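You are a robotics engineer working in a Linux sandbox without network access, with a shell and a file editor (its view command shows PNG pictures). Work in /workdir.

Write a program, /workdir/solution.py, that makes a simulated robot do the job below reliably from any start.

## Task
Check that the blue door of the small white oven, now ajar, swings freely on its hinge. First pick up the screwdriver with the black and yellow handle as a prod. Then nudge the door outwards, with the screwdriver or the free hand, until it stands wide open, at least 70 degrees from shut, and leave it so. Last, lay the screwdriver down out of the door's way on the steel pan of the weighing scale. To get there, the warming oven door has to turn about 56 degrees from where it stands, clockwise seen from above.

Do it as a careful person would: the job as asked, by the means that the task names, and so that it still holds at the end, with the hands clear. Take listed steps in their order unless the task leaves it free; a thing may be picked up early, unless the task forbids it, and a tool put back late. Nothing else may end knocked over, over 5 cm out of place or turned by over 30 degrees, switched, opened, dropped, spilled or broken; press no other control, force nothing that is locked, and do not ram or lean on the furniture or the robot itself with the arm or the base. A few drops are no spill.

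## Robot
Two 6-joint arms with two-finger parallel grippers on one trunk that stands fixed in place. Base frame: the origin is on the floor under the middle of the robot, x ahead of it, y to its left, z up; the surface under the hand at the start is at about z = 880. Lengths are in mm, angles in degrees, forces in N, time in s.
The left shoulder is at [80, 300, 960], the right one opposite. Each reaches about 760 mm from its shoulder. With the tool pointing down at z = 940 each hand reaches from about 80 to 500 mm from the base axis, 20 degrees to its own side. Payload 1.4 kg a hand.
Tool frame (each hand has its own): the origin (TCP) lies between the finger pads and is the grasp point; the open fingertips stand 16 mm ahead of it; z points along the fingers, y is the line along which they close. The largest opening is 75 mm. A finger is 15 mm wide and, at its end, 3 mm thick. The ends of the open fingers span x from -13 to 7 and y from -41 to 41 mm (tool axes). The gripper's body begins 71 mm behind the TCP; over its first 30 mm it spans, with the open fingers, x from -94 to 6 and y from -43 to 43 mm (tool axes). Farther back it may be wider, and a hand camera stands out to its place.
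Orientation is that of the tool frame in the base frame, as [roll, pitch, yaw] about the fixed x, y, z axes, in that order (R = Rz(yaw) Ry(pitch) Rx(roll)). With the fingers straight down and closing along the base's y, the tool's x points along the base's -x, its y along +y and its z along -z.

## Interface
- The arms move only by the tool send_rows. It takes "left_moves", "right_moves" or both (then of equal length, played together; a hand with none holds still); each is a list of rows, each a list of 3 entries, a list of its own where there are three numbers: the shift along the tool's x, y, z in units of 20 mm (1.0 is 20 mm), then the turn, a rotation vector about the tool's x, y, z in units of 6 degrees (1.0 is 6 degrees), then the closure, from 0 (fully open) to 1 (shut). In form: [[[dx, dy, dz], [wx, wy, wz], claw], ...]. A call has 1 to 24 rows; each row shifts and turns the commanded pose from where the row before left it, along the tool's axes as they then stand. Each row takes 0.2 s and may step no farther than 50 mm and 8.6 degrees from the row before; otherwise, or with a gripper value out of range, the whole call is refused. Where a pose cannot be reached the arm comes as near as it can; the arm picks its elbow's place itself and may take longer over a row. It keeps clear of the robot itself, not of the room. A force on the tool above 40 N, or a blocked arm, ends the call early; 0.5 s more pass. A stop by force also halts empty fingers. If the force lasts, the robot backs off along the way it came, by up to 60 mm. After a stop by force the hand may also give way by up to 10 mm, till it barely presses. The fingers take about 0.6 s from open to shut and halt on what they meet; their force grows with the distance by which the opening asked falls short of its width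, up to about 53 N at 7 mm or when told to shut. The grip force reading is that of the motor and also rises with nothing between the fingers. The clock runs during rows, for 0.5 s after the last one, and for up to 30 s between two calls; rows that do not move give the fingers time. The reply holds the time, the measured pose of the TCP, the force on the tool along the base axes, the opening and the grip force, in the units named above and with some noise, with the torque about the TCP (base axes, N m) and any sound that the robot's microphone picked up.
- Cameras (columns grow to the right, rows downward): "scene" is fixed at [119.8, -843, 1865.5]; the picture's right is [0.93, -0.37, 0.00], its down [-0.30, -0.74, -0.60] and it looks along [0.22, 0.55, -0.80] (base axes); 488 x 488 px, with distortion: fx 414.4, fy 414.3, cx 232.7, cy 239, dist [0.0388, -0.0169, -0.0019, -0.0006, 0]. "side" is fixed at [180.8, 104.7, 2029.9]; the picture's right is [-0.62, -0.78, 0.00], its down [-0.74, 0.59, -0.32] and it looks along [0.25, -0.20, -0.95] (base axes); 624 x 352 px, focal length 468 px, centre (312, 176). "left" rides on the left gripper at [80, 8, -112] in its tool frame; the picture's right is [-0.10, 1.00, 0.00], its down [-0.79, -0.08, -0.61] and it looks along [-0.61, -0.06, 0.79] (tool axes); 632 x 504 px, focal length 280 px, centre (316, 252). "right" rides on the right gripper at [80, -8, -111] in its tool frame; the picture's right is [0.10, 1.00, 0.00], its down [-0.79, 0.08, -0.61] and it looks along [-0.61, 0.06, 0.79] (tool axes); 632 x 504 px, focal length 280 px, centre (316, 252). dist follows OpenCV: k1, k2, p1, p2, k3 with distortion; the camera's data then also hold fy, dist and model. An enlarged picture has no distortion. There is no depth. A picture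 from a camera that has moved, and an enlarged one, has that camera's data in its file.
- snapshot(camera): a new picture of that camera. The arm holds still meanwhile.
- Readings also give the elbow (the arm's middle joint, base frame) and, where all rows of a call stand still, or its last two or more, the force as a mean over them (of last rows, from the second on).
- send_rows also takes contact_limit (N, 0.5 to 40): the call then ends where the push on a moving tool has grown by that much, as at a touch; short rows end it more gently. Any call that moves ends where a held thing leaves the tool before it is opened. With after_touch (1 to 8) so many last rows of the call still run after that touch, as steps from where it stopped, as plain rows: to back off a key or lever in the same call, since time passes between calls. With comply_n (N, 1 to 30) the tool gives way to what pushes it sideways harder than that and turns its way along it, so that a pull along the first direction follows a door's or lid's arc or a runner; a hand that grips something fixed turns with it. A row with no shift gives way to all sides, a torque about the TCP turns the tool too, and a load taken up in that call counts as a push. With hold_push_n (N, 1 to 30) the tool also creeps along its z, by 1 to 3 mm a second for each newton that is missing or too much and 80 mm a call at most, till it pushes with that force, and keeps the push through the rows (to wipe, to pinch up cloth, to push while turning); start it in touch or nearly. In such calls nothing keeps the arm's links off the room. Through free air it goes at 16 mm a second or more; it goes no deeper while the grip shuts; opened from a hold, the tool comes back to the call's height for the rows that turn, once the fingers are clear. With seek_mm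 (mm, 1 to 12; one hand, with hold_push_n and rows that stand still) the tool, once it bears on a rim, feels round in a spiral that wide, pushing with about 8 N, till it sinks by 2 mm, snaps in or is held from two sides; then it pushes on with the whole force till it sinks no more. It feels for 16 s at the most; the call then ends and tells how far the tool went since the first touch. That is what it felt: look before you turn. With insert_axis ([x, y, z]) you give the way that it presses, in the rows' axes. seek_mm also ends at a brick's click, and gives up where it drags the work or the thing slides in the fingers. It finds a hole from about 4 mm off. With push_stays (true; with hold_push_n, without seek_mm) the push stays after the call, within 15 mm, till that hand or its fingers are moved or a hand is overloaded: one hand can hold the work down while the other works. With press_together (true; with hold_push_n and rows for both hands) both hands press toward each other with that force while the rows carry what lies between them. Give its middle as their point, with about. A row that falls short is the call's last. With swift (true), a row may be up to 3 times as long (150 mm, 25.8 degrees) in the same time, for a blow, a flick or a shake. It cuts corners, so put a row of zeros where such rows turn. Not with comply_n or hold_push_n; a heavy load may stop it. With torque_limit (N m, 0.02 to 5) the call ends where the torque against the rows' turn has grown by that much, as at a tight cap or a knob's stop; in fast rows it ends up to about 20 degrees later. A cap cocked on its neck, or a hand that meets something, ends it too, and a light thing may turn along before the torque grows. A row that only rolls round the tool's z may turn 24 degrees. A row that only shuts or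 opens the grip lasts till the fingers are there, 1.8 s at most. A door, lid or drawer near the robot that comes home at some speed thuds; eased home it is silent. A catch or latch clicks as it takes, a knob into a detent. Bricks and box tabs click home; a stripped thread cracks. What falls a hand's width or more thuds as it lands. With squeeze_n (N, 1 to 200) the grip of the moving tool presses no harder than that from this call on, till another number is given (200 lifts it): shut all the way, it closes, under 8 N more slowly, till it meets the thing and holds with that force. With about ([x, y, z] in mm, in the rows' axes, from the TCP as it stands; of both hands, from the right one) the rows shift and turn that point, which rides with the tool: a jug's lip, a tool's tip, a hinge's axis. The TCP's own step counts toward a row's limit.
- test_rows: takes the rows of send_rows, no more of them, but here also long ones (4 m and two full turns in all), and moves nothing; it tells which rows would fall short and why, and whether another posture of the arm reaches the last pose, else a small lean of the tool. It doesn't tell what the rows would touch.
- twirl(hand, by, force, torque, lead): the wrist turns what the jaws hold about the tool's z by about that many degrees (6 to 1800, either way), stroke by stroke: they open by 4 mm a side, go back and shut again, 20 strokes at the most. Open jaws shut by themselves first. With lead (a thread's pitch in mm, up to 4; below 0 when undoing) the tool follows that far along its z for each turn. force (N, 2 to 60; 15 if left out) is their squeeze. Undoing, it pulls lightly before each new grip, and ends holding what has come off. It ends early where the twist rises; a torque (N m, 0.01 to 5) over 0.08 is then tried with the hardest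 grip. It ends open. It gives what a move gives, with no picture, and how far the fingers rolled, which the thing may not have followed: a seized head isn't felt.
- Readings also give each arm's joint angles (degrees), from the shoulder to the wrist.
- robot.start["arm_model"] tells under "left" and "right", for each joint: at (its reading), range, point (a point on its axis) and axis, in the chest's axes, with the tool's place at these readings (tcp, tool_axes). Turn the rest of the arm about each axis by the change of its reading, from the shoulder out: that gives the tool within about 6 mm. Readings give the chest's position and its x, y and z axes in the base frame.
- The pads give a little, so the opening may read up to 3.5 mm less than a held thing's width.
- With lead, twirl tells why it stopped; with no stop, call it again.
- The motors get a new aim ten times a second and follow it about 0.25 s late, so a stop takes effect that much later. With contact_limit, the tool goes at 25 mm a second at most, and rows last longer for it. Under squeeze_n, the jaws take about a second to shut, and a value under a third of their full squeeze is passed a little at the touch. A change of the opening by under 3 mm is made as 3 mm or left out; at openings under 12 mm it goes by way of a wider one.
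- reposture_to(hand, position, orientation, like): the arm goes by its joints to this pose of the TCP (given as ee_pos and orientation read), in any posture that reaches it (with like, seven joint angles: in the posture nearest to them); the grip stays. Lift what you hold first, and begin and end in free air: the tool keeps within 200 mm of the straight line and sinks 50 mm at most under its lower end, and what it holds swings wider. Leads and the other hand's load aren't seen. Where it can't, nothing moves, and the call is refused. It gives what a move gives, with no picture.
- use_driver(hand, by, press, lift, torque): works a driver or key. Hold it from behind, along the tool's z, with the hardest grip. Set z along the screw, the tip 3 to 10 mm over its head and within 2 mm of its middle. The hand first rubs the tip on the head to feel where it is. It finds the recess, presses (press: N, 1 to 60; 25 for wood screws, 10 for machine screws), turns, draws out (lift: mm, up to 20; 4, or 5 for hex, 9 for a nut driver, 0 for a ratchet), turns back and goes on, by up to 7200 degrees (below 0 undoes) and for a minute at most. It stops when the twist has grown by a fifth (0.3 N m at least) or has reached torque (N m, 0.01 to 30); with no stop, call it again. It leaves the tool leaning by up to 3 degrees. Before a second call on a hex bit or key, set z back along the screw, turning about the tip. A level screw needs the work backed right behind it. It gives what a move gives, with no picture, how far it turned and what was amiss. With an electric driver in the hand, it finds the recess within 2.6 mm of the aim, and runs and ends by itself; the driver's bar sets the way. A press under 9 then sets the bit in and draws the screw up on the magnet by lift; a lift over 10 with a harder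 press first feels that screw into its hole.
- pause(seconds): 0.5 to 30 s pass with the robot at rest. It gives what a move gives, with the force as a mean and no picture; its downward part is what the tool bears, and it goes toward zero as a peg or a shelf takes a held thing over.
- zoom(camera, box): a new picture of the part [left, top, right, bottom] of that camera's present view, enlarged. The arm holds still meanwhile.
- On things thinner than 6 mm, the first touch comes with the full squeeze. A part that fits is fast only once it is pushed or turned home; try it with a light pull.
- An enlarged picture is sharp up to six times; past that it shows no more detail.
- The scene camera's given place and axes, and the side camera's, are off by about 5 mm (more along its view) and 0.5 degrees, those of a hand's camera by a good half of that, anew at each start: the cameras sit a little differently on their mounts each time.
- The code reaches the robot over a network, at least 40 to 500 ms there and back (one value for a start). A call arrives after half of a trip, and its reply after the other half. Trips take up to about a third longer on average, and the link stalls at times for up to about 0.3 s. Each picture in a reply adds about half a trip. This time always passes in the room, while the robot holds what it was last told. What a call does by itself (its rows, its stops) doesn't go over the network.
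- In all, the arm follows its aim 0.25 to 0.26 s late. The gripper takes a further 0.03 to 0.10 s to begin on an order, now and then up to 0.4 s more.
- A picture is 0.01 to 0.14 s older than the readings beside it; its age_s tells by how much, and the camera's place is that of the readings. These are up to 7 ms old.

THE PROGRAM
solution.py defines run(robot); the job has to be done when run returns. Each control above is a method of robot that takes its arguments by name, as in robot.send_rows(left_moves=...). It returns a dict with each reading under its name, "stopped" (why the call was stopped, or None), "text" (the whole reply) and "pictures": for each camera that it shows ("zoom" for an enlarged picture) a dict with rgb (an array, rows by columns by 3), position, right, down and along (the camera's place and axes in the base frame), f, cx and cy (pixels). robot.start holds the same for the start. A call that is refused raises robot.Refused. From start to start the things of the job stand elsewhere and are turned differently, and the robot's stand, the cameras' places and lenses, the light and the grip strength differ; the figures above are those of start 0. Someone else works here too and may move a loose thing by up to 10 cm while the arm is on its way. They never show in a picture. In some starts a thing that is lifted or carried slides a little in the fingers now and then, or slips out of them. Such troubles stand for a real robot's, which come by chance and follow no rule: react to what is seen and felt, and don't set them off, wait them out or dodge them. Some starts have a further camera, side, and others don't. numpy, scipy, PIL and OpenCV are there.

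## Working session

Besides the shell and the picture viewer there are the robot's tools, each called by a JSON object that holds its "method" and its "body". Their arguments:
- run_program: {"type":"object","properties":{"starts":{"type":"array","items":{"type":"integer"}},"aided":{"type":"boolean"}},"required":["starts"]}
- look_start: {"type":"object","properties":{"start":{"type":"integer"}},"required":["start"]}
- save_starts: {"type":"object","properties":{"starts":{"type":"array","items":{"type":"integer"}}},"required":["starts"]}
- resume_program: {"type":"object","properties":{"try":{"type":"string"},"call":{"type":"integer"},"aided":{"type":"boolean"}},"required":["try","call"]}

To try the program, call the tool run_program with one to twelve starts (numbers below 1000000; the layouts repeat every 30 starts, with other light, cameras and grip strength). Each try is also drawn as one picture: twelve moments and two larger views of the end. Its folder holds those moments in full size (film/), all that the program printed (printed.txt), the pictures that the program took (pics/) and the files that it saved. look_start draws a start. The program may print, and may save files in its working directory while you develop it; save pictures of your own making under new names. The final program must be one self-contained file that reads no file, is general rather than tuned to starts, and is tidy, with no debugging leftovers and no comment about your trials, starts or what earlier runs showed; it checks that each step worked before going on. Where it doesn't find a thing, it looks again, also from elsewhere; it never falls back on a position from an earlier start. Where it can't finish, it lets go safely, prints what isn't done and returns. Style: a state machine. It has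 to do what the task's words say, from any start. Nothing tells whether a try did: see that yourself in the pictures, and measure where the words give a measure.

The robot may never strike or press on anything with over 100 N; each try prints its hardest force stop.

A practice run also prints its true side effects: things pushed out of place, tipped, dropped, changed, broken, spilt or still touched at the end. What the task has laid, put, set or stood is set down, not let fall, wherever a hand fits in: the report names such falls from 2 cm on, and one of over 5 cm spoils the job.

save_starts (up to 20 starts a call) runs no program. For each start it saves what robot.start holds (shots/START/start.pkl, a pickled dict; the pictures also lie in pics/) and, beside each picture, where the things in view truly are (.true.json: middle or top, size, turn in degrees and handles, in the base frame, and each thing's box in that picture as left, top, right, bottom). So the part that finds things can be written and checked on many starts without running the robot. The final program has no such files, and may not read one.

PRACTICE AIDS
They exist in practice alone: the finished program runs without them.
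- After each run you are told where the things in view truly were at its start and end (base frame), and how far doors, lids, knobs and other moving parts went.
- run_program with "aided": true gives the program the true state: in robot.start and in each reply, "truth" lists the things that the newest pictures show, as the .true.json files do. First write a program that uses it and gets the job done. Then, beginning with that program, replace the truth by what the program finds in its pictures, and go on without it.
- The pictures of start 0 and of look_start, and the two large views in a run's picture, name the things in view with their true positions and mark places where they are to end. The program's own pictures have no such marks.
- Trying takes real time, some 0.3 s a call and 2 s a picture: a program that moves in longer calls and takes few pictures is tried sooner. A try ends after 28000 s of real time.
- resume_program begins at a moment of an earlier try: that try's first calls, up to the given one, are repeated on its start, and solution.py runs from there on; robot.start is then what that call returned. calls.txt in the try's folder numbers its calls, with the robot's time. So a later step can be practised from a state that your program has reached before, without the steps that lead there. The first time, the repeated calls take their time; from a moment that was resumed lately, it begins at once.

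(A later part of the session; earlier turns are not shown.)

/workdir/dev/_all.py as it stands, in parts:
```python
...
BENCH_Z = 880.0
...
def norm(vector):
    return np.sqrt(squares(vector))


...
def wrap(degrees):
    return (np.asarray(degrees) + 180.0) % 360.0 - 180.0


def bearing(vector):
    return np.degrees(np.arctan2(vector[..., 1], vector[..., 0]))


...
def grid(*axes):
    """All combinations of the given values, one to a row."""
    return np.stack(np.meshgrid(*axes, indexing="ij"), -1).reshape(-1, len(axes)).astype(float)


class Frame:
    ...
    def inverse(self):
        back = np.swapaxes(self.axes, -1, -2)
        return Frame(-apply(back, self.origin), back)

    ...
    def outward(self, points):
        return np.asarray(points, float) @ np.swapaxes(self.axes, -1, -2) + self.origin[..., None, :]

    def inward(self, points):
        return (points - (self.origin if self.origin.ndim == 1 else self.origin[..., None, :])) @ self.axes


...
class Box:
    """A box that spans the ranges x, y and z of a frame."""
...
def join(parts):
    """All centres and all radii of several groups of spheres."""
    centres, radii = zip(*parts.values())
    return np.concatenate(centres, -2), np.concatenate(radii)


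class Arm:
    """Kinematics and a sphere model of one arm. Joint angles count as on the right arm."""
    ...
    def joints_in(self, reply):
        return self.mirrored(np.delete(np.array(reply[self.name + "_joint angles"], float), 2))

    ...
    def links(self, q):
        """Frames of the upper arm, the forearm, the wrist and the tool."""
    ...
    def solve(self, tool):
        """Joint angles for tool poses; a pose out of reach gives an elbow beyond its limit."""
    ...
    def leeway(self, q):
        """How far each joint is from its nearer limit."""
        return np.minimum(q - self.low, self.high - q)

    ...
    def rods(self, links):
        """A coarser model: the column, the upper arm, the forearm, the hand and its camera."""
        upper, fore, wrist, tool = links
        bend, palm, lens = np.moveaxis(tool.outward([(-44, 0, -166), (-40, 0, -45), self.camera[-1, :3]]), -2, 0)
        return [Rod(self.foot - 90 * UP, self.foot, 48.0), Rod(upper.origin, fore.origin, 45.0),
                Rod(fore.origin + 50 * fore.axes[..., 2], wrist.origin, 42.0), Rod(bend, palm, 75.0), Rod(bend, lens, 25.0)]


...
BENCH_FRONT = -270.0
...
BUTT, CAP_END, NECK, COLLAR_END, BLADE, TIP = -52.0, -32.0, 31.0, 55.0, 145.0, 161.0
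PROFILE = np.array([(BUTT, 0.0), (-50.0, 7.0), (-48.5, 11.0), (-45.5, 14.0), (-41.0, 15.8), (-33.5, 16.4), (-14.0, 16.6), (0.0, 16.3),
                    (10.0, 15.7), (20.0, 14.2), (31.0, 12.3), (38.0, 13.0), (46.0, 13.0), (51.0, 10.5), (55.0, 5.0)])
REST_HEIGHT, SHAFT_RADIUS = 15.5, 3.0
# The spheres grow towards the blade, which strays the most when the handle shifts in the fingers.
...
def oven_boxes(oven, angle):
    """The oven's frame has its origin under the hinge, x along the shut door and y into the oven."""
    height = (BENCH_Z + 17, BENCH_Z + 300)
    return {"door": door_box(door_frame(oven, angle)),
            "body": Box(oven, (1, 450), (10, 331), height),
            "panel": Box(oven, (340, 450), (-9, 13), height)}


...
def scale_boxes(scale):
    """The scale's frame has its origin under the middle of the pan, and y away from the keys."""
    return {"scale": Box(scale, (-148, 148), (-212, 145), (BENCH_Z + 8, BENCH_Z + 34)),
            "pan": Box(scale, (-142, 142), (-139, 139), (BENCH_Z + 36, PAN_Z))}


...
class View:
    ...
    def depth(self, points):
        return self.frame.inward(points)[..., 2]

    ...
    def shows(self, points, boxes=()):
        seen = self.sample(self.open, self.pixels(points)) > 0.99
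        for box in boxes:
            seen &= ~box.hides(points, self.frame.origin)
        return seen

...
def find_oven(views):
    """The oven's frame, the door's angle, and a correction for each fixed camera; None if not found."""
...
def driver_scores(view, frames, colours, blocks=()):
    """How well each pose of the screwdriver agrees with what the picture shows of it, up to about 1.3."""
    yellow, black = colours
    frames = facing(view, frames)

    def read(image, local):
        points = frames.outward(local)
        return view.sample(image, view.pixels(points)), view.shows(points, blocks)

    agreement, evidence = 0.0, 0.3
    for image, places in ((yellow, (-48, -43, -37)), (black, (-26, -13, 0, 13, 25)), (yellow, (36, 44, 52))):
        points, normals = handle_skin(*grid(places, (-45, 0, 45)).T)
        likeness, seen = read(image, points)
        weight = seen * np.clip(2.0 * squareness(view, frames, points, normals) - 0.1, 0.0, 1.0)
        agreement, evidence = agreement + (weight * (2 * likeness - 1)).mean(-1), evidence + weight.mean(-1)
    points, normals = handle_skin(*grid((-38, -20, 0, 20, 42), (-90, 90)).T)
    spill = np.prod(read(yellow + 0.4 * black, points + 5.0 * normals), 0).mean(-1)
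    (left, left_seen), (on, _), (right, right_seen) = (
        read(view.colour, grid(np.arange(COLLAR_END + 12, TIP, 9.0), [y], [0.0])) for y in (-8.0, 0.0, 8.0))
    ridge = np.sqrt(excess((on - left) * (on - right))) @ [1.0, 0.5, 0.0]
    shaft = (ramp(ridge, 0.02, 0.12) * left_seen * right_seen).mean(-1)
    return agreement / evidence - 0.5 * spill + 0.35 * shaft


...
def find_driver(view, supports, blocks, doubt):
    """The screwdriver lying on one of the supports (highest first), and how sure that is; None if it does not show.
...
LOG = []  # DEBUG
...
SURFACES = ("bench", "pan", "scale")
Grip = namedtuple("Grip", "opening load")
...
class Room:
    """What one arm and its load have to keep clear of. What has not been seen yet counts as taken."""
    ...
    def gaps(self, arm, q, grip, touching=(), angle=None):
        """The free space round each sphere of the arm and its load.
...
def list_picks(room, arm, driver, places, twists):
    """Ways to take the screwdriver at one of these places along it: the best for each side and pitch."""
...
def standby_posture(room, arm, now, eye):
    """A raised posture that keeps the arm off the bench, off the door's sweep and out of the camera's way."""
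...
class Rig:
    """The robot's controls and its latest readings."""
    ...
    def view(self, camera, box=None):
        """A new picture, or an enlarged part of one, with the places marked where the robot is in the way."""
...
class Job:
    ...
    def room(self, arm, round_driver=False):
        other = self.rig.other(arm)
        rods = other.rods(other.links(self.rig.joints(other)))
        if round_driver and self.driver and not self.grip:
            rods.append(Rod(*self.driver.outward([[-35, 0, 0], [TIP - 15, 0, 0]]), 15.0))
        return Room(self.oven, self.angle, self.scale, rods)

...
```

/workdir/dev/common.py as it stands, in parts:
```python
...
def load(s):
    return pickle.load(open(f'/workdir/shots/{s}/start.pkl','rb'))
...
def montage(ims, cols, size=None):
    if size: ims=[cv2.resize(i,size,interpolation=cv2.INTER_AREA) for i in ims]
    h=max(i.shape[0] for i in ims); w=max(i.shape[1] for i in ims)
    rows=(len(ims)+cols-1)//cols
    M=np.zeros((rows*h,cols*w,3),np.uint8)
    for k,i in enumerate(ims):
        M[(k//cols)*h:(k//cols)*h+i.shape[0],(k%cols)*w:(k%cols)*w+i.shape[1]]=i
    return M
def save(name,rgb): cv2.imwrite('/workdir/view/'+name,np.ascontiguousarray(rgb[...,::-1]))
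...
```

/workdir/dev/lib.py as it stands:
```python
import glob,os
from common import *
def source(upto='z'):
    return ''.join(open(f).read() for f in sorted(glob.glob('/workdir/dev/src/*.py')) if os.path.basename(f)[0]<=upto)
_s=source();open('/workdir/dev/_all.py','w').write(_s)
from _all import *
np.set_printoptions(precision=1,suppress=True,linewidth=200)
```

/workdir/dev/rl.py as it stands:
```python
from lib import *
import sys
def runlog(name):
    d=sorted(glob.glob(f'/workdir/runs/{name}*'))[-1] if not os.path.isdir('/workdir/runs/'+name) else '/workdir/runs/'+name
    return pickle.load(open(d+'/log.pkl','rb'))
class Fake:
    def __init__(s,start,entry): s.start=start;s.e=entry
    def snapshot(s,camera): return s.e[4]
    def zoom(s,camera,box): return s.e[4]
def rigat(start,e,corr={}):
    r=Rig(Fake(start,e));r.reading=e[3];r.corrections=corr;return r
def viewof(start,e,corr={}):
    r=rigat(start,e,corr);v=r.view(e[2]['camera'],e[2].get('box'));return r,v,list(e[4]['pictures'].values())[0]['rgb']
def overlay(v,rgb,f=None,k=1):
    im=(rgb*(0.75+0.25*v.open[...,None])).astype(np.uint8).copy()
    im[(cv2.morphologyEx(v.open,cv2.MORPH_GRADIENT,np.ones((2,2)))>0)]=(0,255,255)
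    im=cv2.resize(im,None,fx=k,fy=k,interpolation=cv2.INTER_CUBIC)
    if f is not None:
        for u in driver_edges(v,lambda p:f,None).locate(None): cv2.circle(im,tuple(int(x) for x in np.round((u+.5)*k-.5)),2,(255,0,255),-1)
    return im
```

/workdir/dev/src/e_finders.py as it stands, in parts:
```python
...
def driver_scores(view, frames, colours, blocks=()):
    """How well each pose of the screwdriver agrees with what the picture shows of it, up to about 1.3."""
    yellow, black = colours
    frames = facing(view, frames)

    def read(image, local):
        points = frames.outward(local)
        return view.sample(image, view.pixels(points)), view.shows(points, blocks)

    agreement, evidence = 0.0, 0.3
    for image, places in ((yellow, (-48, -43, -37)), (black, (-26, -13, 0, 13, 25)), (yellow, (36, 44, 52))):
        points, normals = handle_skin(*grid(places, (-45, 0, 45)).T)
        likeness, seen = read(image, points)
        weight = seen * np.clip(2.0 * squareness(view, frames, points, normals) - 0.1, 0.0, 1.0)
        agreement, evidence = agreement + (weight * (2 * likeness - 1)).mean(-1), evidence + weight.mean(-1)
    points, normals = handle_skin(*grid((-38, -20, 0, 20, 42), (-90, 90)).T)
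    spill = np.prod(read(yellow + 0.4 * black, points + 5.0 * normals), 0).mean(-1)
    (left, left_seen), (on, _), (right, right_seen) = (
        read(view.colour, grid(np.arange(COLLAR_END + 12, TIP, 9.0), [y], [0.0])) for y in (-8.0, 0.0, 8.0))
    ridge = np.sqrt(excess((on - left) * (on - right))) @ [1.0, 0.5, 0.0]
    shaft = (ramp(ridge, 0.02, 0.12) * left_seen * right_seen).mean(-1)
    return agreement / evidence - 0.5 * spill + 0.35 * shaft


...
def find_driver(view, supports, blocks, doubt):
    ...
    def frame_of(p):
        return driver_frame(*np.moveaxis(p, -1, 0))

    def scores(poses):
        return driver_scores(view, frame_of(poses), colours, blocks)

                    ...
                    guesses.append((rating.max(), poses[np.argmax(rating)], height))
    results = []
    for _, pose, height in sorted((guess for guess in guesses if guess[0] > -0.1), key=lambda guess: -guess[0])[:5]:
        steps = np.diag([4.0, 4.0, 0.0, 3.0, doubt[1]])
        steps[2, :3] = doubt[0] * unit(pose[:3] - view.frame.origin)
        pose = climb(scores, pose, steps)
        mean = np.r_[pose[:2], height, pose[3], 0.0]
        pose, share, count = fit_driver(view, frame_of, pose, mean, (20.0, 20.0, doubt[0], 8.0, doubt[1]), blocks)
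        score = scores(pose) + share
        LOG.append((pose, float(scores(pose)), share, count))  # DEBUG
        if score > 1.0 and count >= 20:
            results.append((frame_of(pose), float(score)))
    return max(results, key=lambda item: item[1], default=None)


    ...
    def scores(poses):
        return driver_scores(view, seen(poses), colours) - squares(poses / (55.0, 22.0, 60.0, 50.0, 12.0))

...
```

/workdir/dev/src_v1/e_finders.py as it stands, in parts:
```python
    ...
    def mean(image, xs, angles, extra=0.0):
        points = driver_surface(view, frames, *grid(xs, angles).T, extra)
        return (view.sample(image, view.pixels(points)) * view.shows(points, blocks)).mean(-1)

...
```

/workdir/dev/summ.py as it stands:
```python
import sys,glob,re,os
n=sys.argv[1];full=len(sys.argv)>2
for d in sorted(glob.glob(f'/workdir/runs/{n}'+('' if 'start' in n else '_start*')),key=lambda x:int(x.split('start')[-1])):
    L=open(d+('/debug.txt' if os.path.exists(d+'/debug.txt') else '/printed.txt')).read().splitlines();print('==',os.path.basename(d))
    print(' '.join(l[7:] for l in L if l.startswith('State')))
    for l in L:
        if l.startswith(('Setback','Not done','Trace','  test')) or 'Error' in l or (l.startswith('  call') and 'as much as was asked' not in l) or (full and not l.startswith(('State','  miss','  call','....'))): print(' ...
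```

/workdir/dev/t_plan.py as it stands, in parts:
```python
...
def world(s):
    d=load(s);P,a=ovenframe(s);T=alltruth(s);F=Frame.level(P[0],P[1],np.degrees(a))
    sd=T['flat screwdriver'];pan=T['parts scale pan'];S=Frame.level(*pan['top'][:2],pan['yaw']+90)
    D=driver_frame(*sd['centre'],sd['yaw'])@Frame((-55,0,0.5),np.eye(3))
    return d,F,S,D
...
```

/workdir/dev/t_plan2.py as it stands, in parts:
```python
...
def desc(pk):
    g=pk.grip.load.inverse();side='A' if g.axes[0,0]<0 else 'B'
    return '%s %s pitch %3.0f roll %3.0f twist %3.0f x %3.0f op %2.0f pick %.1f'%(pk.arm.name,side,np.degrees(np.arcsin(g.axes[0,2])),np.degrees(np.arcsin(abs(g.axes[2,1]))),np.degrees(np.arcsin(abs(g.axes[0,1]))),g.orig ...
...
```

View /workdir/view/m.png

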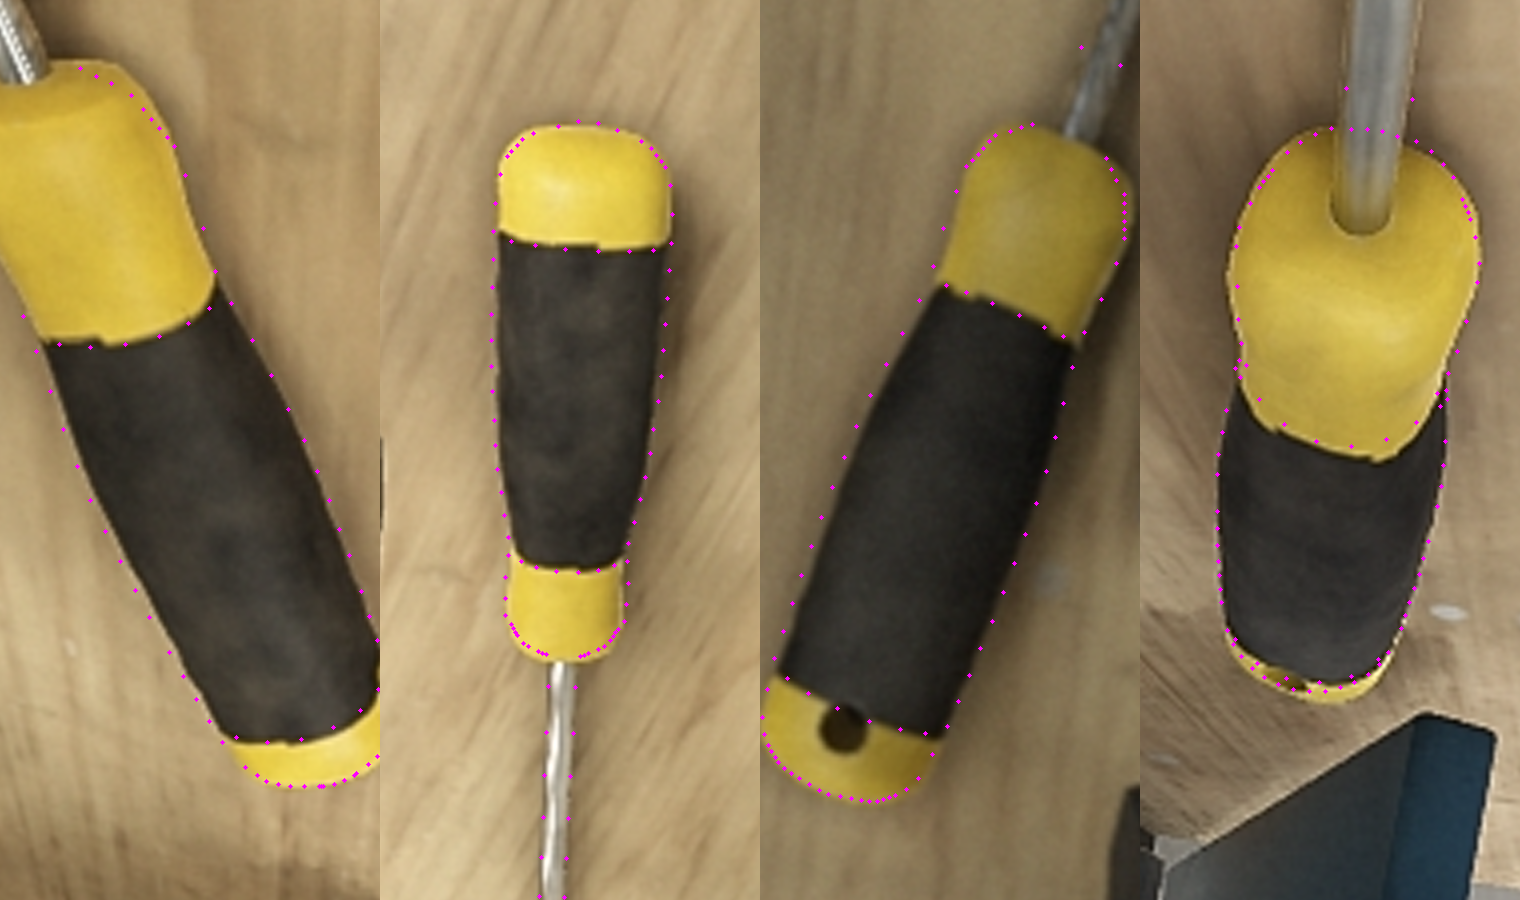

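```bash
cd /workdir/dev && python3 - <<'E'
import re
p='src/c_things.py';s=open(p).read()
i=s.index('PROFILE =');j=s.index('REST_HEIGHT,')
s=s[:i]+'''PROFILE = np.array([(BUTT, 0.0), (-51.2, 7.0), (-49.8, 11.5), (-47.0, 14.3), (-42.0, 15.8), (-33.0, 16.0), (-14.0, 15.9),
                    (0.0, 15.6), (10.0, 15.0), (20.0, 13.6), (31.0, 11.9), (38.0, 12.4), (45.0, 13.0), (50.0, 12.6),
                    (53.5, 10.0), (COLLAR_END, 5.0)])
'''+s[j:]
open(p,'w').write(s)
p='src/e_finders.py';s=open(p).read()
s=s.replace('''    return agreement / evidence - 0.5 * spill + 0.35 * shaft
''','''    blade = np.prod(read(black, grid((BLADE + 3, BLADE + 8, TIP - 3, TIP + 5, TIP + 12), [0.0], [0.0])), 0) @ [1, 1, 1, -1, -1]
    return agreement / evidence - 0.5 * spill + 0.3 * shaft + 0.05 * blade
''')
open(p,'w').write(s)
E
cat > t_sd.py <<'E'
from t_plan import *
from rl import *
import _all
rows=[]
for s in ([int(x) for x in sys.argv[1:]] or range(40)):
    d,F,S,D=world(s)
    class Fk:
        start=d
        def snapshot(self,camera): return d
    rig=Rig(Fk());views=[rig.view(c) for c in rig.fixed_cameras]
    o,a,cor=find_oven(views)
    for v,c in zip(views,cor): v.frame=c@v.frame
    sup=[*reversed(scale_boxes(S).values()),Box(F,(-20,950),(BENCH_FRONT,200),(0,BENCH_Z))];bl=list(oven_boxes(F,30.).values())
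    out=[]
    for name,v,db in list(zip(rig.fixed_cameras,views,[(2,1.5)]*2))+[(c,rig.view(c),(10,4)) for c in('right','left')]:
        _all.LOG.clear();f=find_driver(v,sup,bl,db)
        vis=v.shows(D.outward(grid(range(-45,56,10),[0],[8])),bl).mean()*(v.depth(D.origin)>0)
        wrong=[l[1]+l[2] for l in _all.LOG if norm(l[0][:3]-D.origin)>35 or abs(wrap(l[0][3]-bearing(D.axes[:,0])))>20]
        e='' if not f else '%.2f e%.0f/%.0f'%(f[1],norm((f[0].origin-D.origin)[:2]),wrap(bearing(f[0].axes[:,0])-bearing(D.axes[:,0])))
        if f or vis>0 or wrong: out.append('%s v%.1f %s w%.2f'%(name[:2],vis,e,max(wrong,default=0)))
    print(s,' | '.join(out))
E
python3 t_sd.py
```

```text
0 sc v1.0 1.97 e3/-1 w1.40 | si v1.0 1.99 e1/-2 w1.23 | ri v0.0 1.33 e34/-7 w0.98
1 sc v1.0 1.99 e3/1 w1.45 | si v1.0 2.05 e3/-1 w1.39 | ri v0.0  w0.86
2 sc v1.0 2.07 e4/-2 w1.38 | si v1.0 2.13 e3/0 w1.34
3 sc v1.0 1.75 e3/-3 w1.24 | si v1.0 2.07 e3/0 w1.45 | ri v0.1  w1.19
4 sc v1.0 2.12 e3/-4 w1.40 | si v1.0 1.89 e3/0 w1.36 | ri v0.0  w0.80
5 sc v0.6 1.91 e4/-2 w1.78 | si v1.0 1.91 e1/1 w1.42 | ri v0.0  w0.20 | le v0.2 1.32 e44/-19 w1.32
6 sc v1.0 2.02 e2/4 w1.22 | si v1.0 2.25 e1/-1 w1.31 | ri v0.0  w0.46
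7 sc v0.8 2.01 e4/-1 w1.20 | si v1.0 2.16 e2/1 w1.60 | ri v0.1  w0.75
8 sc v0.1 1.66 e67/-6 w1.66 | si v1.0 1.84 e2/1 w1.38 | ri v0.5 1.81 e6/-2 w1.48
9 sc v1.0 1.79 e2/-1 w1.07 | si v1.0 2.15 e3/0 w1.49
10 sc v1.0 1.84 e3/2 w1.13 | si v1.0 2.00 e1/0 w1.32 | ri v0.0  w0.00
11 sc v1.0 2.00 e2/-1 w1.14 | si v1.0 1.93 e3/-2 w1.38
12 sc v1.0 1.88 e3/-2 w1.24 | si v1.0 1.64 e1/-1 w1.23 | ri v1.0  w0.21 | le v0.8  w0.00
13 sc v1.0 1.84 e1/-3 w1.39 | si v1.0 1.72 e2/-2 w1.45
14 sc v1.0 2.22 e4/2 w1.40 | si v0.7 1.79 e4/-2 w1.34 | ri v0.0  w0.41
15 sc v1.0 1.72 e3/-2 w1.08 | si v1.0 2.19 e3/1 w1.38 | ri v0.0  w0.39
16 sc v1.0 1.76 e3/1 w1.41 | si v1.0 1.75 e1/0 w1.29
17 sc v1.0 1.79 e1/1 w1.22 | si v1.0 2.06 e3/-1 w1.22
18 sc v1.0 1.84 e2/3 w1.55 | si v1.0 2.01 e2/0 w1.49 | ri v0.5  w0.26
19 sc v1.0 1.74 e3/1 w1.21 | si v1.0 1.76 e3/0 w1.29 | ri v0.3 1.83 e22/1 w1.40
20 sc v1.0 2.09 e2/-3 w1.45 | si v1.0 1.78 e2/0 w1.49 | ri v1.0 1.34 e62/-164 w1.34 | le v1.0 1.32 e164/-141 w1.32
21 sc v0.6 1.97 e1/-2 w1.62 | si v1.0 1.66 e1/-0 w1.49
22 sc v1.0 1.62 e2/-2 w1.03 | si v1.0 2.08 e4/1 w1.43 | ri v0.0 1.02 e123/118 w1.02
23 sc v0.3 1.85 e4/-6 w1.52 | si v1.0 2.13 e2/-1 w1.34 | ri v0.2  w0.00
24 sc v1.0 2.12 e3/1 w1.33 | si v1.0 2.05 e2/-1 w1.70 | ri v0.2 1.63 e11/-2 w1.32
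25 sc v0.5 1.75 e3/0 w1.39 | si v1.0 2.10 e1/1 w1.48 | ri v0.0 1.69 e15/9 w1.45
26 sc v0.5 1.95 e7/-5 w1.60 | si v1.0 1.94 e3/-0 w1.29 | ri v0.0  w1.00
27 sc v1.0 1.89 e2/-3 w1.41 | si v1.0 1.88 e2/-1 w1.33
28 sc v1.0 1.99 e1/-1 w1.35 | si v1.0 1.79 e3/0 w1.40
29 sc v0.2 1.61 e4/-3 w1.38 | si v1.0 1.80 e3/0 w1.40 | ri v0.0  w0.78
30 sc v1.0 1.84 e3/-2 w1.47 | si v1.0 1.50 e7/-2 w1.38 | ri v0.0 1.52 e22/-5 w0.85
31 sc v1.0 1.75 e1/-1 w1.21 | si v1.0 1.99 e2/-1 w1.37 | ri v0.0  w0.23
32 sc v1.0 2.07 e3/-3 w1.51 | si v1.0 1.99 e3/1 w1.48
33 sc v0.2 1.67 e1/-3 w1.53 | si v1.0 1.87 e2/-1 w1.15 | ri v0.1  w0.00
34 sc v1.0 1.90 e1/0 w1.17 | si v1.0 2.14 e2/-0 w1.47 | ri v0.3  w0.50
35 sc v0.5 1.97 e3/-4 w1.49 | si v1.0 1.26 e2/1 w0.95 | ri v0.0  w0.24 | le v0.2 1.49 e34/-27 w1.49
36 sc v1.0 1.71 e2/1 w1.29 | si v1.0 1.95 e3/-2 w1.43 | ri v0.0 1.06 e181/163 w1.06
37 sc v1.0 1.79 e1/-1 w1.28 | si v1.0 2.01 e1/1 w1.66 | ri v0.2 1.20 e19/37 w1.20
38 sc v0.5 1.97 e4/-2 w1.63 | si v1.0 2.05 e5/2 w1.41 | ri v0.5 1.46 e29/-21 w1.46
39 sc v1.0 1.80 e2/-1 w1.11 | si v1.0 1.77 e4/1 w1.44 | le v0.0  w-0.39
```

```bash
cd /workdir/dev && cat > t_sd2.py <<'E'
from t_plan import *
from rl import *
import _all
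ims=[]
for a in sys.argv[1:]:
    s,c=a.split(':');s=int(s)
    d,F,S,D=world(s)
    class Fk:
        start=d
        def snapshot(self,camera): return d
    rig=Rig(Fk());v=rig.view(c)
    sup=[*reversed(scale_boxes(S).values()),Box(F,(-20,950),(BENCH_FRONT,200),(0,BENCH_Z))];bl=list(oven_boxes(F,30.).values())
    _all.LOG.clear();f=find_driver(v,sup,bl,(10,4) if c in('left','right') else (2,1.5))
    print(a,' '.join('[%.2f %.2f %d]'%l[1:] for l in _all.LOG))
    ims.append(cv2.resize(overlay(v,d['pictures'][c]['rgb'],f and f[0]),(500,400)))
save('m.png',montage(ims,3))
E
python3 t_sd2.py 20:right 20:left 22:right 36:right 37:right 38:right 5:left 8:scene 35:side
```

```text
20:right [0.09 0.12 52] [0.57 0.35 127] [0.17 0.48 27] [0.51 0.43 121]
20:left [0.74 0.45 137] [0.54 0.76 41]
22:right [0.09 0.42 43] [-0.01 1.00 19] [-0.11 0.15 72] [0.00 0.94 16] [0.28 0.77 30]
36:right [0.57 0.57 46] [0.27 0.56 18] [0.53 0.69 29] [0.53 0.56 27]
37:right [0.46 0.71 38] [0.27 0.14 71] [0.20 0.53 49] [-0.03 0.11 53]
38:right [0.92 0.54 63] [0.64 0.47 49] [0.70 0.47 49] [0.43 0.43 49] [0.23 0.29 59]
5:left [0.79 0.54 39] [-0.13 0.39 18] [0.76 0.49 41] [0.34 0.56 16]
8:scene [-0.00 1.00 20] [-0.00 0.49 49]
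35:side [0.66 0.61 117] [0.40 0.56 55]
```

View /workdir/view/m.png

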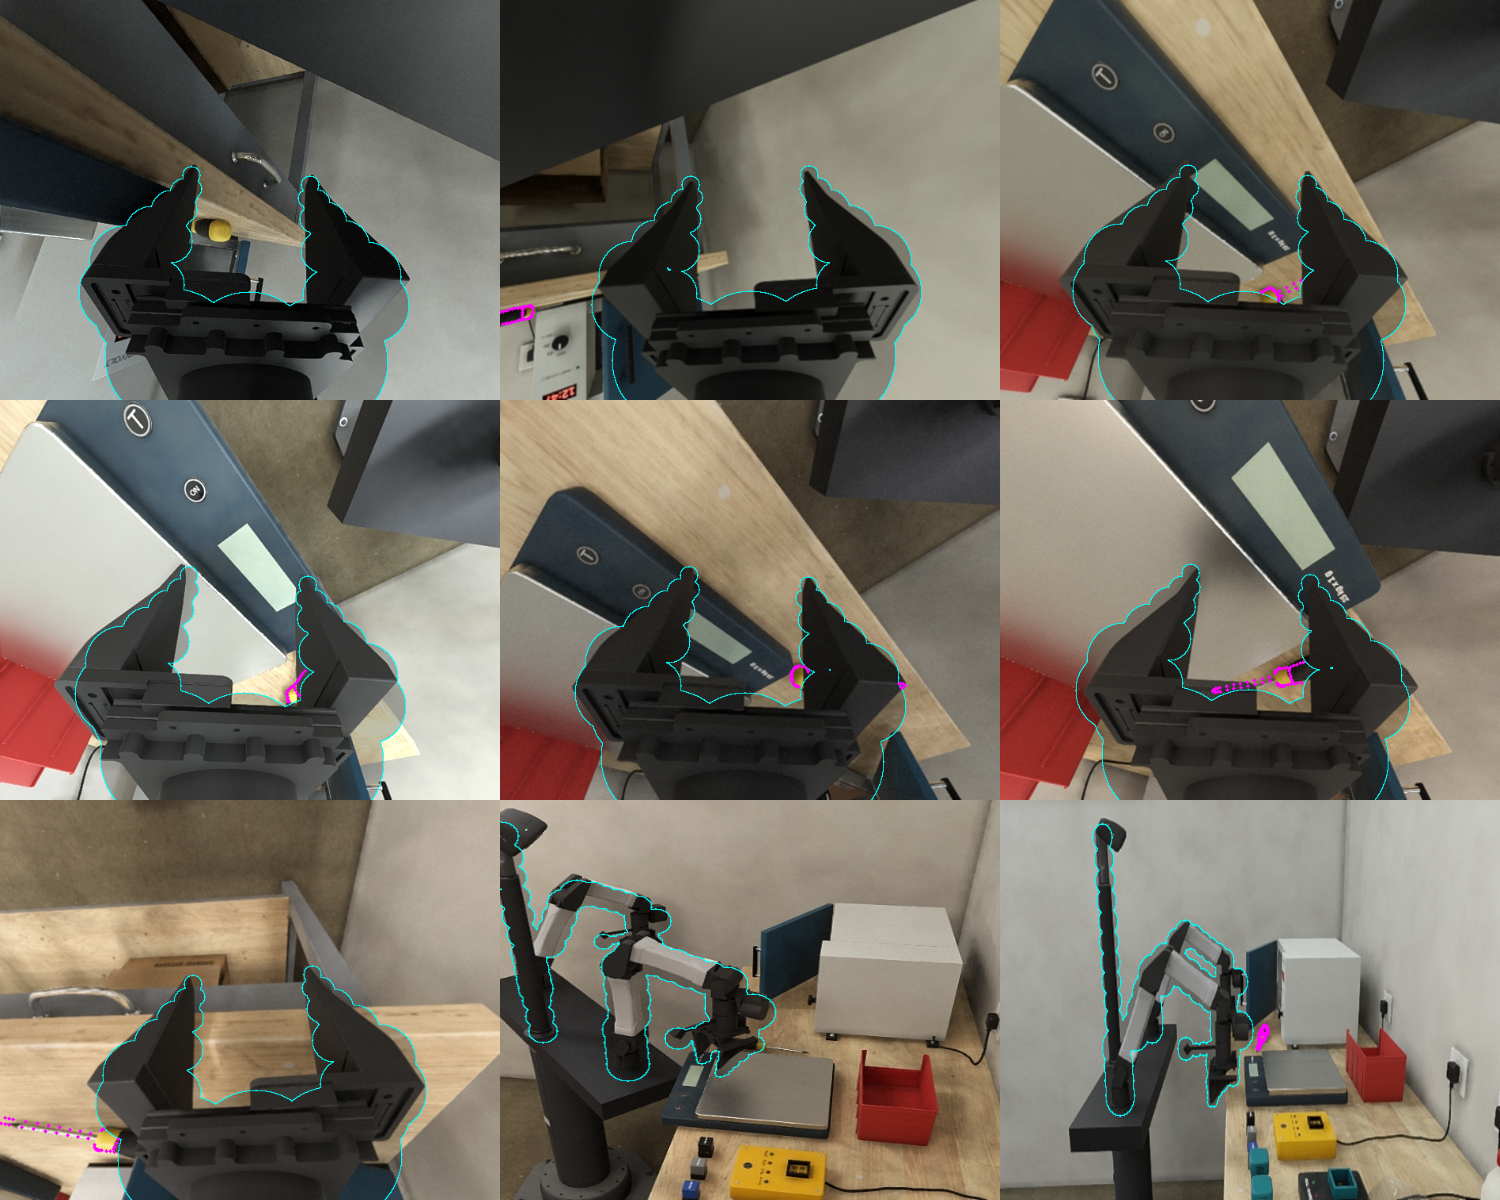

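```bash
cd /workdir/dev && python3 - <<'E'
p='src/e_finders.py';s=open(p).read()
s=s.replace('agreement, evidence = 0.0, 0.3','agreement, evidence = 0.0, 0.4')
s=s.replace('''        score = scores(pose) + share
        LOG.append((pose, float(scores(pose)), share, count))  # DEBUG
        if score > 1.0 and count >= 20:
            results.append((frame_of(pose), float(score)))''','''        score = float(scores(pose))
        LOG.append((pose, score, share, count))  # DEBUG
        if score > 0.55 and share > 0.35 and count >= 50:
            results.append((frame_of(pose), score + 0.5 * share))''')
open(p,'w').write(s)
E
cat > t_opts.py <<'E'
from t_plan2 import *
for s in [int(x) for x in sys.argv[1:]]:
    d,F,S,D=world(s);R=Arm('right',d);L=Arm('left',d);eye=np.array(d['pictures']['scene']['position'])
    print('== ',s,'driver in oven',F.inward(D.origin),wrap(bearing(D.axes[:,0])-bearing(F.axes[:,0])),'feet',F.inward(R.foot),F.inward(L.foot))
    for A,O in((R,L),(L,R)):
        q=standby_posture(Room(F,30.,S,[]),O,O.joints_in(d),eye);room=Room(F,30.,S,O.rods(O.links(q)))
        for place in (-34,-24,-5,14,40,70,90,110,130):
            for pk in list_picks(room,A,D,[place],(0,-12,12,-24,24))[:1]:
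                print('  ',desc(pk),'gap %.0f'%room.gaps(A,A.solve(D@pk.grip.load.inverse()),Grip(pk.opening,None),SURFACES).min(),'lee %.0f'%A.leeway(A.solve(D@pk.grip.load.inverse())).min())
E
python3 t_opts.py 5 21 22 16 24
```

```text
==  5 driver in oven [328.6 -95.7 895.5] -14.0 feet [ 780. -658.  960.] [ 180. -658.  960.]
   right B pitch -45 roll  21 twist  11 x  39 op 41 pick 15.3 gap 18 lee 4
   right B pitch -50 roll  21 twist   0 x  70 op 22 pick 11.4 gap 14 lee 22
   right B pitch -40 roll  21 twist   0 x  90 op 22 pick 10.8 gap 26 lee 10
   right B pitch -40 roll  21 twist   0 x 110 op 22 pick 11.0 gap 12 lee 23
   right B pitch -30 roll  30 twist   0 x 130 op 22 pick 11.3 gap 27 lee 31
   left A pitch -22 roll  14 twist  23 x  -6 op 47 pick 15.9 gap 7 lee 14
   left A pitch -22 roll  14 twist  23 x  13 op 45 pick 13.8 gap 16 lee 16
   left A pitch -22 roll  14 twist  23 x  39 op 41 pick 19.4 gap 16 lee 19
   left B pitch -20 roll  30 twist   0 x  70 op 22 pick 11.2 gap 20 lee 18
   left B pitch -10 roll  30 twist   0 x  90 op 22 pick 11.0 gap 25 lee 19
   left B pitch -10 roll  30 twist   0 x 110 op 22 pick 10.9 gap 25 lee 17
   left A pitch   0 roll  30 twist   0 x 130 op 22 pick 10.8 gap 21 lee 23
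==  21 driver in oven [340.7 -89.5 895.5] -33.0 feet [ 799.7 -463.2  960. ] [ 375.5 -887.4  960. ]
   right B pitch -40 roll   7 twist   0 x -34 op 48 pick 7.7 gap 14 lee 12
   right B pitch -40 roll   7 twist   0 x -24 op 48 pick 6.0 gap 14 lee 21
   right B pitch -50 roll   7 twist   0 x  -5 op 47 pick 3.8 gap 12 lee 54
   right B pitch -50 roll   7 twist   0 x  14 op 59 pick 3.9 gap 11 lee 61
   right B pitch -40 roll   0 twist   0 x  40 op 55 pick 7.5 gap 11 lee 53
   right B pitch -30 roll   0 twist   0 x  70 op 36 pick 8.5 gap 27 lee 47
   right B pitch -20 roll   0 twist   0 x  90 op 36 pick 8.2 gap 29 lee 32
   right B pitch -20 roll   0 twist   0 x 110 op 36 pick 8.2 gap 37 lee 36
   right B pitch -10 roll   0 twist   0 x 130 op 36 pick 8.1 gap 34 lee 21
==  22 driver in oven [449.8 -41.1 895.5] 168.0 feet [ 699.3 -463.2  960. ] [ 275.1 -887.4  960. ]
   right B pitch  10 roll   0 twist  12 x -34 op 62 pick 5.3 gap 13 lee 9
   right B pitch  20 roll   0 twist  12 x -24 op 62 pick 4.5 gap 15 lee 10
   right B pitch  24 roll  21 twist  11 x  -6 op 47 pick 12.7 gap 7 lee 7
   right A pitch  16 roll  30 twist  10 x 129 op 22 pick 40.6 gap 4 lee 18
==  16 driver in oven [443.6 -38.5 895.5] 4.0 feet [ 749.5 -463.9  960. ] [ 325.3 -888.1  960. ]
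   right A pitch -30 roll  21 twist   0 x  14 op 45 pick 14.7 gap 5 lee 8
   right A pitch -20 roll   0 twist   0 x  40 op 55 pick 7.2 gap 17 lee 10
   right A pitch -10 roll   7 twist   0 x  70 op 36 pick 8.5 gap 20 lee 11
   right A pitch   0 roll   7 twist   0 x  90 op 36 pick 8.5 gap 20 lee 10
   right B pitch -20 roll   7 twist   0 x 110 op 36 pick 8.5 gap 33 lee 31
   right B pitch -10 roll   7 twist   0 x 130 op 36 pick 8.4 gap 33 lee 26
==  24 driver in oven [485.7 -63.9 895.5] -59.0 feet [ 649.8 -463.2  960. ] [ 225.6 -887.4  960. ]
   right B pitch -50 roll   7 twist   0 x -34 op 62 pick 5.2 gap 13 lee 56
   right B pitch -50 roll   0 twist   0 x -24 op 62 pick 3.3 gap 9 lee 55
   right B pitch -40 roll   0 twist   0 x  -5 op 61 pick 0.9 gap 19 lee 62
   right B pitch -30 roll   0 twist   0 x  14 op 59 pick 1.6 gap 21 lee 60
   right B pitch -20 roll   0 twist   0 x  40 op 55 pick 6.5 gap 23 lee 47
   right B pitch -10 roll   0 twist   0 x  70 op 36 pick 8.2 gap 20 lee 36
   right B pitch -10 roll   0 twist   0 x  90 op 36 pick 8.1 gap 34 lee 37
   right B pitch   0 roll   0 twist   0 x 110 op 36 pick 8.0 gap 29 lee 27
   right B pitch   0 roll   0 twist   0 x 130 op 36 pick 8.0 gap 29 lee 28
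```

```bash
cd /workdir && tail -22 runs/006_start0/calls.txt | cut -c1-160; python3 dev/summ.py 006_start12 f | cut -c1-220; cat runs/006_start12/calls.txt | cut -c1-120 | sed -n 1,30p
```

```text
67 103.3 s snapshot
68 111.2 s send_rows
69 119.0 s send_rows
70 120.5 s send_rows
71 120.6 s snapshot
72 120.9 s snapshot
73 121.2 s snapshot
74 123.3 s test_rows
75 127.5 s send_rows
76 131.8 s send_rows
77 132.0 s snapshot
78 132.2 s snapshot
79 132.6 s snapshot
80 134.5 s send_rows
81 136.5 s send_rows
82 138.6 s send_rows
83 139.9 s send_rows
84 141.4 s send_rows
85 141.8 s test_rows
86 146.7 s send_rows
87 146.9 s snapshot
88 147.3 s snapshot
== 006_start12
survey assess choose reach aim choose reach aim grasp recover check_door check_grip line_up push check_door check_grip lay withdraw survey assess report
      scale (array([ 303.8, -596.9,    0. ]), np.float64(-136.4783247287955))
      found [(array([ 472. , -258.1,  895.5]), 4.6), (array([ 472.4, -256.2,  895.4]), 4.1)]
      pick 0.2 right 62.81428571428572 [-5.  -0.   3.9] [ 0.9  0.  -0.3] [-0.3  0.  -0.9] False
      hand found (array([ 542.9, -299.3,  890.9]), 3.7)
      seen (array([ 70.9, -41.2,  -4.6]), array([-0.1,  0. ,  5.6]))
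      pick 1.6 right 62.81428571428572 [-5.  -1.1  8.6] [-1.  -0.   0.2] [-0.2  0.1 -1. ] False
      hand found (array([ 534. , -312.1,  874.6]), 4.6)
      seen (array([ -9. , -12.8, -20.9]), array([-1.7,  0.6,  2.1]))
      hand found (array([ 535.6, -311.7,  875.1]), 4.2)
      seen (array([1.6, 0.4, 0.5]), array([-0.2,  0.1, -0. ]))
      grip 29.6 52.8 [-2.6, -1.6, 11.2] [-8.3  1.5  9.2]
    Setback: the hand did not arrive
      door 29.80295517224714 29.905585222178985
      scale (array([ 303.9, -597.1,    0. ]), np.float64(-136.35732133140166))
      load fit [-4. -3.  8.  6.  0.] [-2.4 -7.4  1.5  7.7 -3.1] 0.64 45 2.48
      prod 1.5 [ 12.6  29.6 111.7 -20.8 142.9 -56. ] [ 35.3  54.4  65.1  -8.3 137.8 -39.5] [  20.9  290.1  946.7   85.9  290.1 1027.5]
      load fit [ -4.   0. -12.  -6.   0.] [-1.5 -2.  -3.7 -1.6 -2.6] 0.73 45 1.82
      door None 84.51861620865046
      scale (array([ 304.1, -597. ,    0. ]), np.float64(-136.36542814454467))
      load fit [ 0.  0. -8.  6.  0.] [ 1.4 -1.6 -1.4  0.3 -2. ] 0.7 43 2.32
      door None 84.51861620865046
      scale (array([ 304.2, -597.2,    0. ]), np.float64(-136.4217243570694))
      load fit [4. 0. 8. 0. 0.] [ 1.1  2.6  4.6  0.5 -2. ] 0.79 43 2.0
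      touch True [-0.3 -1.1 -8.9] [0.3, -0.9, -1.2]
      door None 84.51861620865046
      scale (array([ 304. , -597.2,    0. ]), np.float64(-136.422952122457))
      found [(array([ 345.5, -569.6,  945.5]), 3.8), (array([ 343.1, -568. ,  945.4]), 3.1)]
    Done: the door stands 85 degrees from shut
    Done: the screwdriver lies on the pan
1 0.1 s snapshot
2 0.2 s snapshot
3 3.8 s send_rows
4 4.3 s test_rows
5 7.7 s send_rows
6 7.8 s snapshot
7 10.4 s send_rows
8 10.8 s test_rows
9 14.1 s send_rows
10 17.5 s send_rows
11 17.6 s snapshot
12 19.8 s send_rows
13 19.9 s snapshot
14 22.2 s send_rows
15 23.4 s send_rows
16 24.8 s send_rows
17 26.6 s send_rows
18 26.6 s snapshot
19 26.8 s snapshot
20 27.0 s snapshot
21 28.8 s test_rows
22 33.5 s send_rows
23 38.3 s send_rows
24 38.4 s snapshot
25 45.5 s send_rows
26 52.8 s send_rows
27 54.2 s send_rows
28 54.3 s snapshot
29 54.4 s snapshot
30 54.7 s snapshot
```

```bash
cd /workdir && cp solution.py dev/solution_v1_debug.py && cat > solution.py <<'E'
import numpy as np
from scipy.spatial.transform import Rotation
def run(robot):
    r=robot.start
    def show(r,tag): print(tag,'t',r['t'],r['right_ee_pos'],r['right_orientation'],'F',r['right_ft_force'],'w',r['right_grip_width'],r.get('stopped'),[l for l in r['text'].split('\n') if not l.startswith(('left','right','chest','t:'))])
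    r=robot.pause(seconds=0.5);show(r,'start')
    w=r['right_grip_width'];c=1.0 if w<40 else 1-w/75
    R=Rotation.from_euler('xyz',r['right_orientation'],degrees=True).as_matrix()
    down=(R.T@[0,0,-1.]).tolist()
    for k in range(3):
        r=robot.send_rows(right_moves=[[[0,0,0],[0,0,0],c]]*12,hold_push_n=3,insert_axis=down);show(r,'push')
    r=robot.pause(seconds=1);show(r,'pause')
    r=robot.send_rows(right_moves=[[[0,0,0],[0,0,0],1.0 if w>40 else 0.25]]*2);show(r,'grip')
    robot.snapshot(camera='right')
    r=robot.send_rows(right_moves=[[(R.T@[0,0,0.5]).tolist(),[0,0,0],1.0 if w>40 else 0.25]]*4);show(r,'lift')
    robot.snapshot(camera='right')
E
```

```text
(no output)
```

{"method": "resume_program", "body": {"try": "006_start12", "call": 12}}

```text
start 12: the program ran to its end; ended at 34 s after 9 calls; force stops 0; side effects: flat screwdriver is still touched; picture: runs/007_start12/film.png
truly, at the start (base frame, mm): flat screwdriver middle [450.0, -306.0, 895.0], turned -114.0 degrees; warming oven door middle [753.0, -141.0, 1037.0], turned to 30.0 degrees (shut 0.0, open 100.0); parts scale pan top [307.0, -595.0, 930.0], turned 134.0 degrees; scale tare key middle [103.0, -542.0, 914.0], slid to -0.0 (shut 0.0, open 2.0); parts scale middle [283.0, -570.0, 905.0], turned 134.0 degrees; left checking bench drawer middle [594.0, -351.0, 757.0], slid to 0.0 (shut 0.0, open 465.0); warming oven dial middle [623.0, -361.0, 985.0], turned to 0.0 degrees (shut 0.0, open 135.0); skirted relay middle [71.0, -679.0, 903.0], turned 135.0 degrees
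truly, at the end (base frame, mm): flat screwdriver middle [523.0, -365.0, 915.0], turned -101.0 degrees; warming oven door middle [753.0, -141.0, 1037.0], turned to 30.0 degrees (shut 0.0, open 100.0); parts scale pan top [307.0, -595.0, 930.0], turned 134.0 degrees; warming oven dial middle [623.0, -361.0, 985.0], turned to 0.0 degrees (shut 0.0, open 135.0); left checking bench drawer middle [594.0, -351.0, 757.0], slid to 0.0 (shut 0.0, open 465.0); parts scale middle [283.0, -570.0, 905.0], turned 134.0 degrees
truly, parts that move: warming oven door turns from 0 (shut) to 100 (open) degrees: 30 at the start, 30 to 30 on the way, 30 at the end; scale tare key slides from 0 (shut) to 2 (open) mm: -0 at the start, -0 to -0 on the way, -0 at the end; left checking bench drawer slides from 0 (shut) to 465 (open) mm: 0 at the start, 0 to 0 on the way, 0 at the end; warming oven dial turns from 0 (shut) to 135 (open) degrees: 0 at the start, 0 to 0 on the way, 0 at the end
start t 20.9 [536.0, -308.2, 920.8] [172.4, -8.4, 72.2] F [0.2, -0.1, 1.0] w 63.1 None []
push t 23.9 [535.8, -308.7, 896.2] [172.4, -8.7, 72.2] F [4.2, -1.5, 6.9] w 63.1 None []
push t 26.8 [535.8, -308.6, 896.2] [172.4, -8.8, 72.2] F [4.0, -1.0, 5.5] w 63.1 None []
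push t 29.8 [535.8, -308.6, 896.2] [172.3, -8.8, 72.2] F [3.9, -1.0, 5.9] w 63.1 None []
pause t 31.4 [535.8, -308.6, 896.2] [172.3, -8.9, 72.2] F [3.0, -0.7, 6.2] w 63.1 None []
grip t 32.8 [531.5, -307.2, 893.4] [173.2, -9.0, 72.4] F [-2.3, 0.5, 3.6] w 29.6 None []
lift t 34.3 [531.0, -309.7, 915.5] [174.1, -8.1, 72.1] F [-3.2, 0.9, -5.3] w 29.6 None []
```

{"method": "resume_program", "body": {"try": "006_start0", "call": 80}}

```text
start 0: the program ran to its end; ended at 150 s after 9 calls; force stops 0; side effects: none; picture: runs/008_start0/film.png
truly, at the start (base frame, mm): flat screwdriver middle [469.0, -418.0, 895.0], turned -112.0 degrees; warming oven door middle [718.0, -176.0, 1037.0], turned to 30.0 degrees (shut 0.0, open 100.0); parts scale pan top [262.0, -616.0, 930.0], turned 135.0 degrees; scale power key middle [93.0, -531.0, 914.0], slid to -0.0 (shut 0.0, open 2.0); parts scale middle [238.0, -591.0, 905.0], turned 135.0 degrees; scale tare key middle [57.0, -567.0, 914.0], slid to -0.0 (shut 0.0, open 2.0); skirted relay middle [35.0, -714.0, 903.0], turned 135.0 degrees; skirted relay middle [-14.0, -764.0, 903.0], turned 135.0 degrees; relay tester middle [95.0, -873.0, 911.0], turned 135.0 degrees; red reject bin middle [443.0, -824.0, 942.0], turned 135.0 degrees; warming oven dial middle [587.0, -396.0, 985.0], turned to 0.0 degrees (shut 0.0, open 135.0); middle checking bench drawer middle [83.0, -861.0, 757.0], slid to 0.0 (shut 0.0, open 465.0); left checking bench drawer middle [558.0, -386.0, 757.0], slid to 0.0 (shut 0.0, open 465.0)
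truly, at the end (base frame, mm): flat screwdriver middle [273.0, -577.0, 945.0], turned 109.0 degrees; warming oven door middle [755.0, -20.0, 1037.0], turned to 86.5 degrees (shut 0.0, open 100.0); parts scale pan top [262.0, -616.0, 930.0], turned 135.0 degrees; parts scale middle [238.0, -591.0, 905.0], turned 135.0 degrees; scale power key middle [93.0, -531.0, 914.0], slid to -0.0 (shut 0.0, open 2.0); scale tare key middle [57.0, -567.0, 914.0], slid to -0.0 (shut 0.0, open 2.0); red reject bin middle [443.0, -824.0, 942.0], turned 135.0 degrees; skirted relay middle [35.0, -714.0, 903.0], turned 135.0 degrees; relay test key middle [53.0, -831.0, 930.0], slid to -0.0 (shut 0.0, open 2.0); relay tester middle [95.0, -873.0, 911.0], turned 135.0 degrees; skirted relay middle [-14.0, -764.0, 903.0], turned 135.0 degrees; middle checking bench drawer middle [83.0, -861.0, 757.0], slid to 0.0 (shut 0.0, open 465.0); warming oven dial middle [587.0, -396.0, 985.0], turned to 0.0 degrees (shut 0.0, open 135.0); left checking bench drawer middle [558.0, -386.0, 757.0], slid to 0.0 (shut 0.0, open 465.0)
truly, parts that move: warming oven door turns from 0 (shut) to 100 (open) degrees: 30 at the start, 30 to 86.5 on the way, 86.5 at the end; scale power key slides from 0 (shut) to 2 (open) mm: -0 at the start, -0 to -0 on the way, -0 at the end; scale tare key slides from 0 (shut) to 2 (open) mm: -0 at the start, -0 to -0 on the way, -0 at the end; warming oven dial turns from 0 (shut) to 135 (open) degrees: 0 at the start, 0 to 0 on the way, 0 at the end; middle checking bench drawer slides from 0 (shut) to 465 (open) mm: 0 at the start, 0 to 0 on the way, 0 at the end; left checking bench drawer slides from 0 (shut) to 465 (open) mm: 0 at the start, 0 to 0 on the way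, 0 at the end; relay test key slides from 0 (shut) to 2 (open) mm: -0 at the start, -0 to -0 on the way, -0 at the end
start t 135.6 [285.5, -642.2, 974.7] [-164.3, 27.3, 116.2] F [0.7, 0.7, 0.8] w 32.6 None []
push t 138.7 [285.0, -643.2, 960.7] [-164.2, 27.5, 116.2] F [3.0, -0.7, 6.3] w 32.5 None []
push t 141.8 [285.2, -643.7, 960.7] [-164.1, 27.8, 116.3] F [1.0, 1.2, 5.3] w 32.5 None []
push t 144.8 [285.4, -644.4, 960.3] [-164.1, 28.1, 116.2] F [2.1, -0.8, 4.9] w 32.5 None []
pause t 146.5 [285.7, -644.5, 960.4] [-164.1, 28.1, 116.3] F [1.6, -1.6, 5.0] w 32.5 None []
grip t 147.8 [281.1, -645.9, 963.4] [-162.5, 28.4, 117.1] F [0.9, -0.8, 6.2] w 56.3 None []
lift t 149.5 [282.8, -643.4, 993.0] [-163.3, 27.5, 117.1] F [-4.6, 3.9, -3.2] w 56.5 None []
```

```bash
cd /workdir && ls runs/007_start12/pics runs/007_start12/film && python3 - <<'E'
import cv2,glob,numpy as np
f=sorted(glob.glob('runs/007_start12/pics/*right.png'));print(f)
g=sorted(glob.glob('runs/006_start12/pics/*right.png'));print(g)
ims=[cv2.imread(x) for x in [g[3]]+f[-2:]]
cv2.imwrite('view/m.png',np.hstack([cv2.resize(i[:400,130:500],None,fx=1.4,fy=1.4) for i in ims]))
E
```

```text
runs/007_start12/film:
00_0s.png
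01_8s.png
02_8s.png
03_14s.png
04_14s.png
05_20s.png
06_20s.png
07_27s.png
08_27s.png
09_33s.png
10_33s.png
11_34s.png

runs/007_start12/pics:
025_right.json
025_right.png
027_right.json
027_right.png
['runs/007_start12/pics/025_right.png', 'runs/007_start12/pics/027_right.png']
['runs/006_start12/pics/000_right.png', 'runs/006_start12/pics/007_right.png', 'runs/006_start12/pics/013_right.png', 'runs/006_start12/pics/016_right.png', 'runs/006_start12/pics/024_right.png', 'runs/006_start12/pics/029_right.png', 'runs/006_start12/pics/037_right.png', 'runs/006_start12/pics/046_right.png']
```

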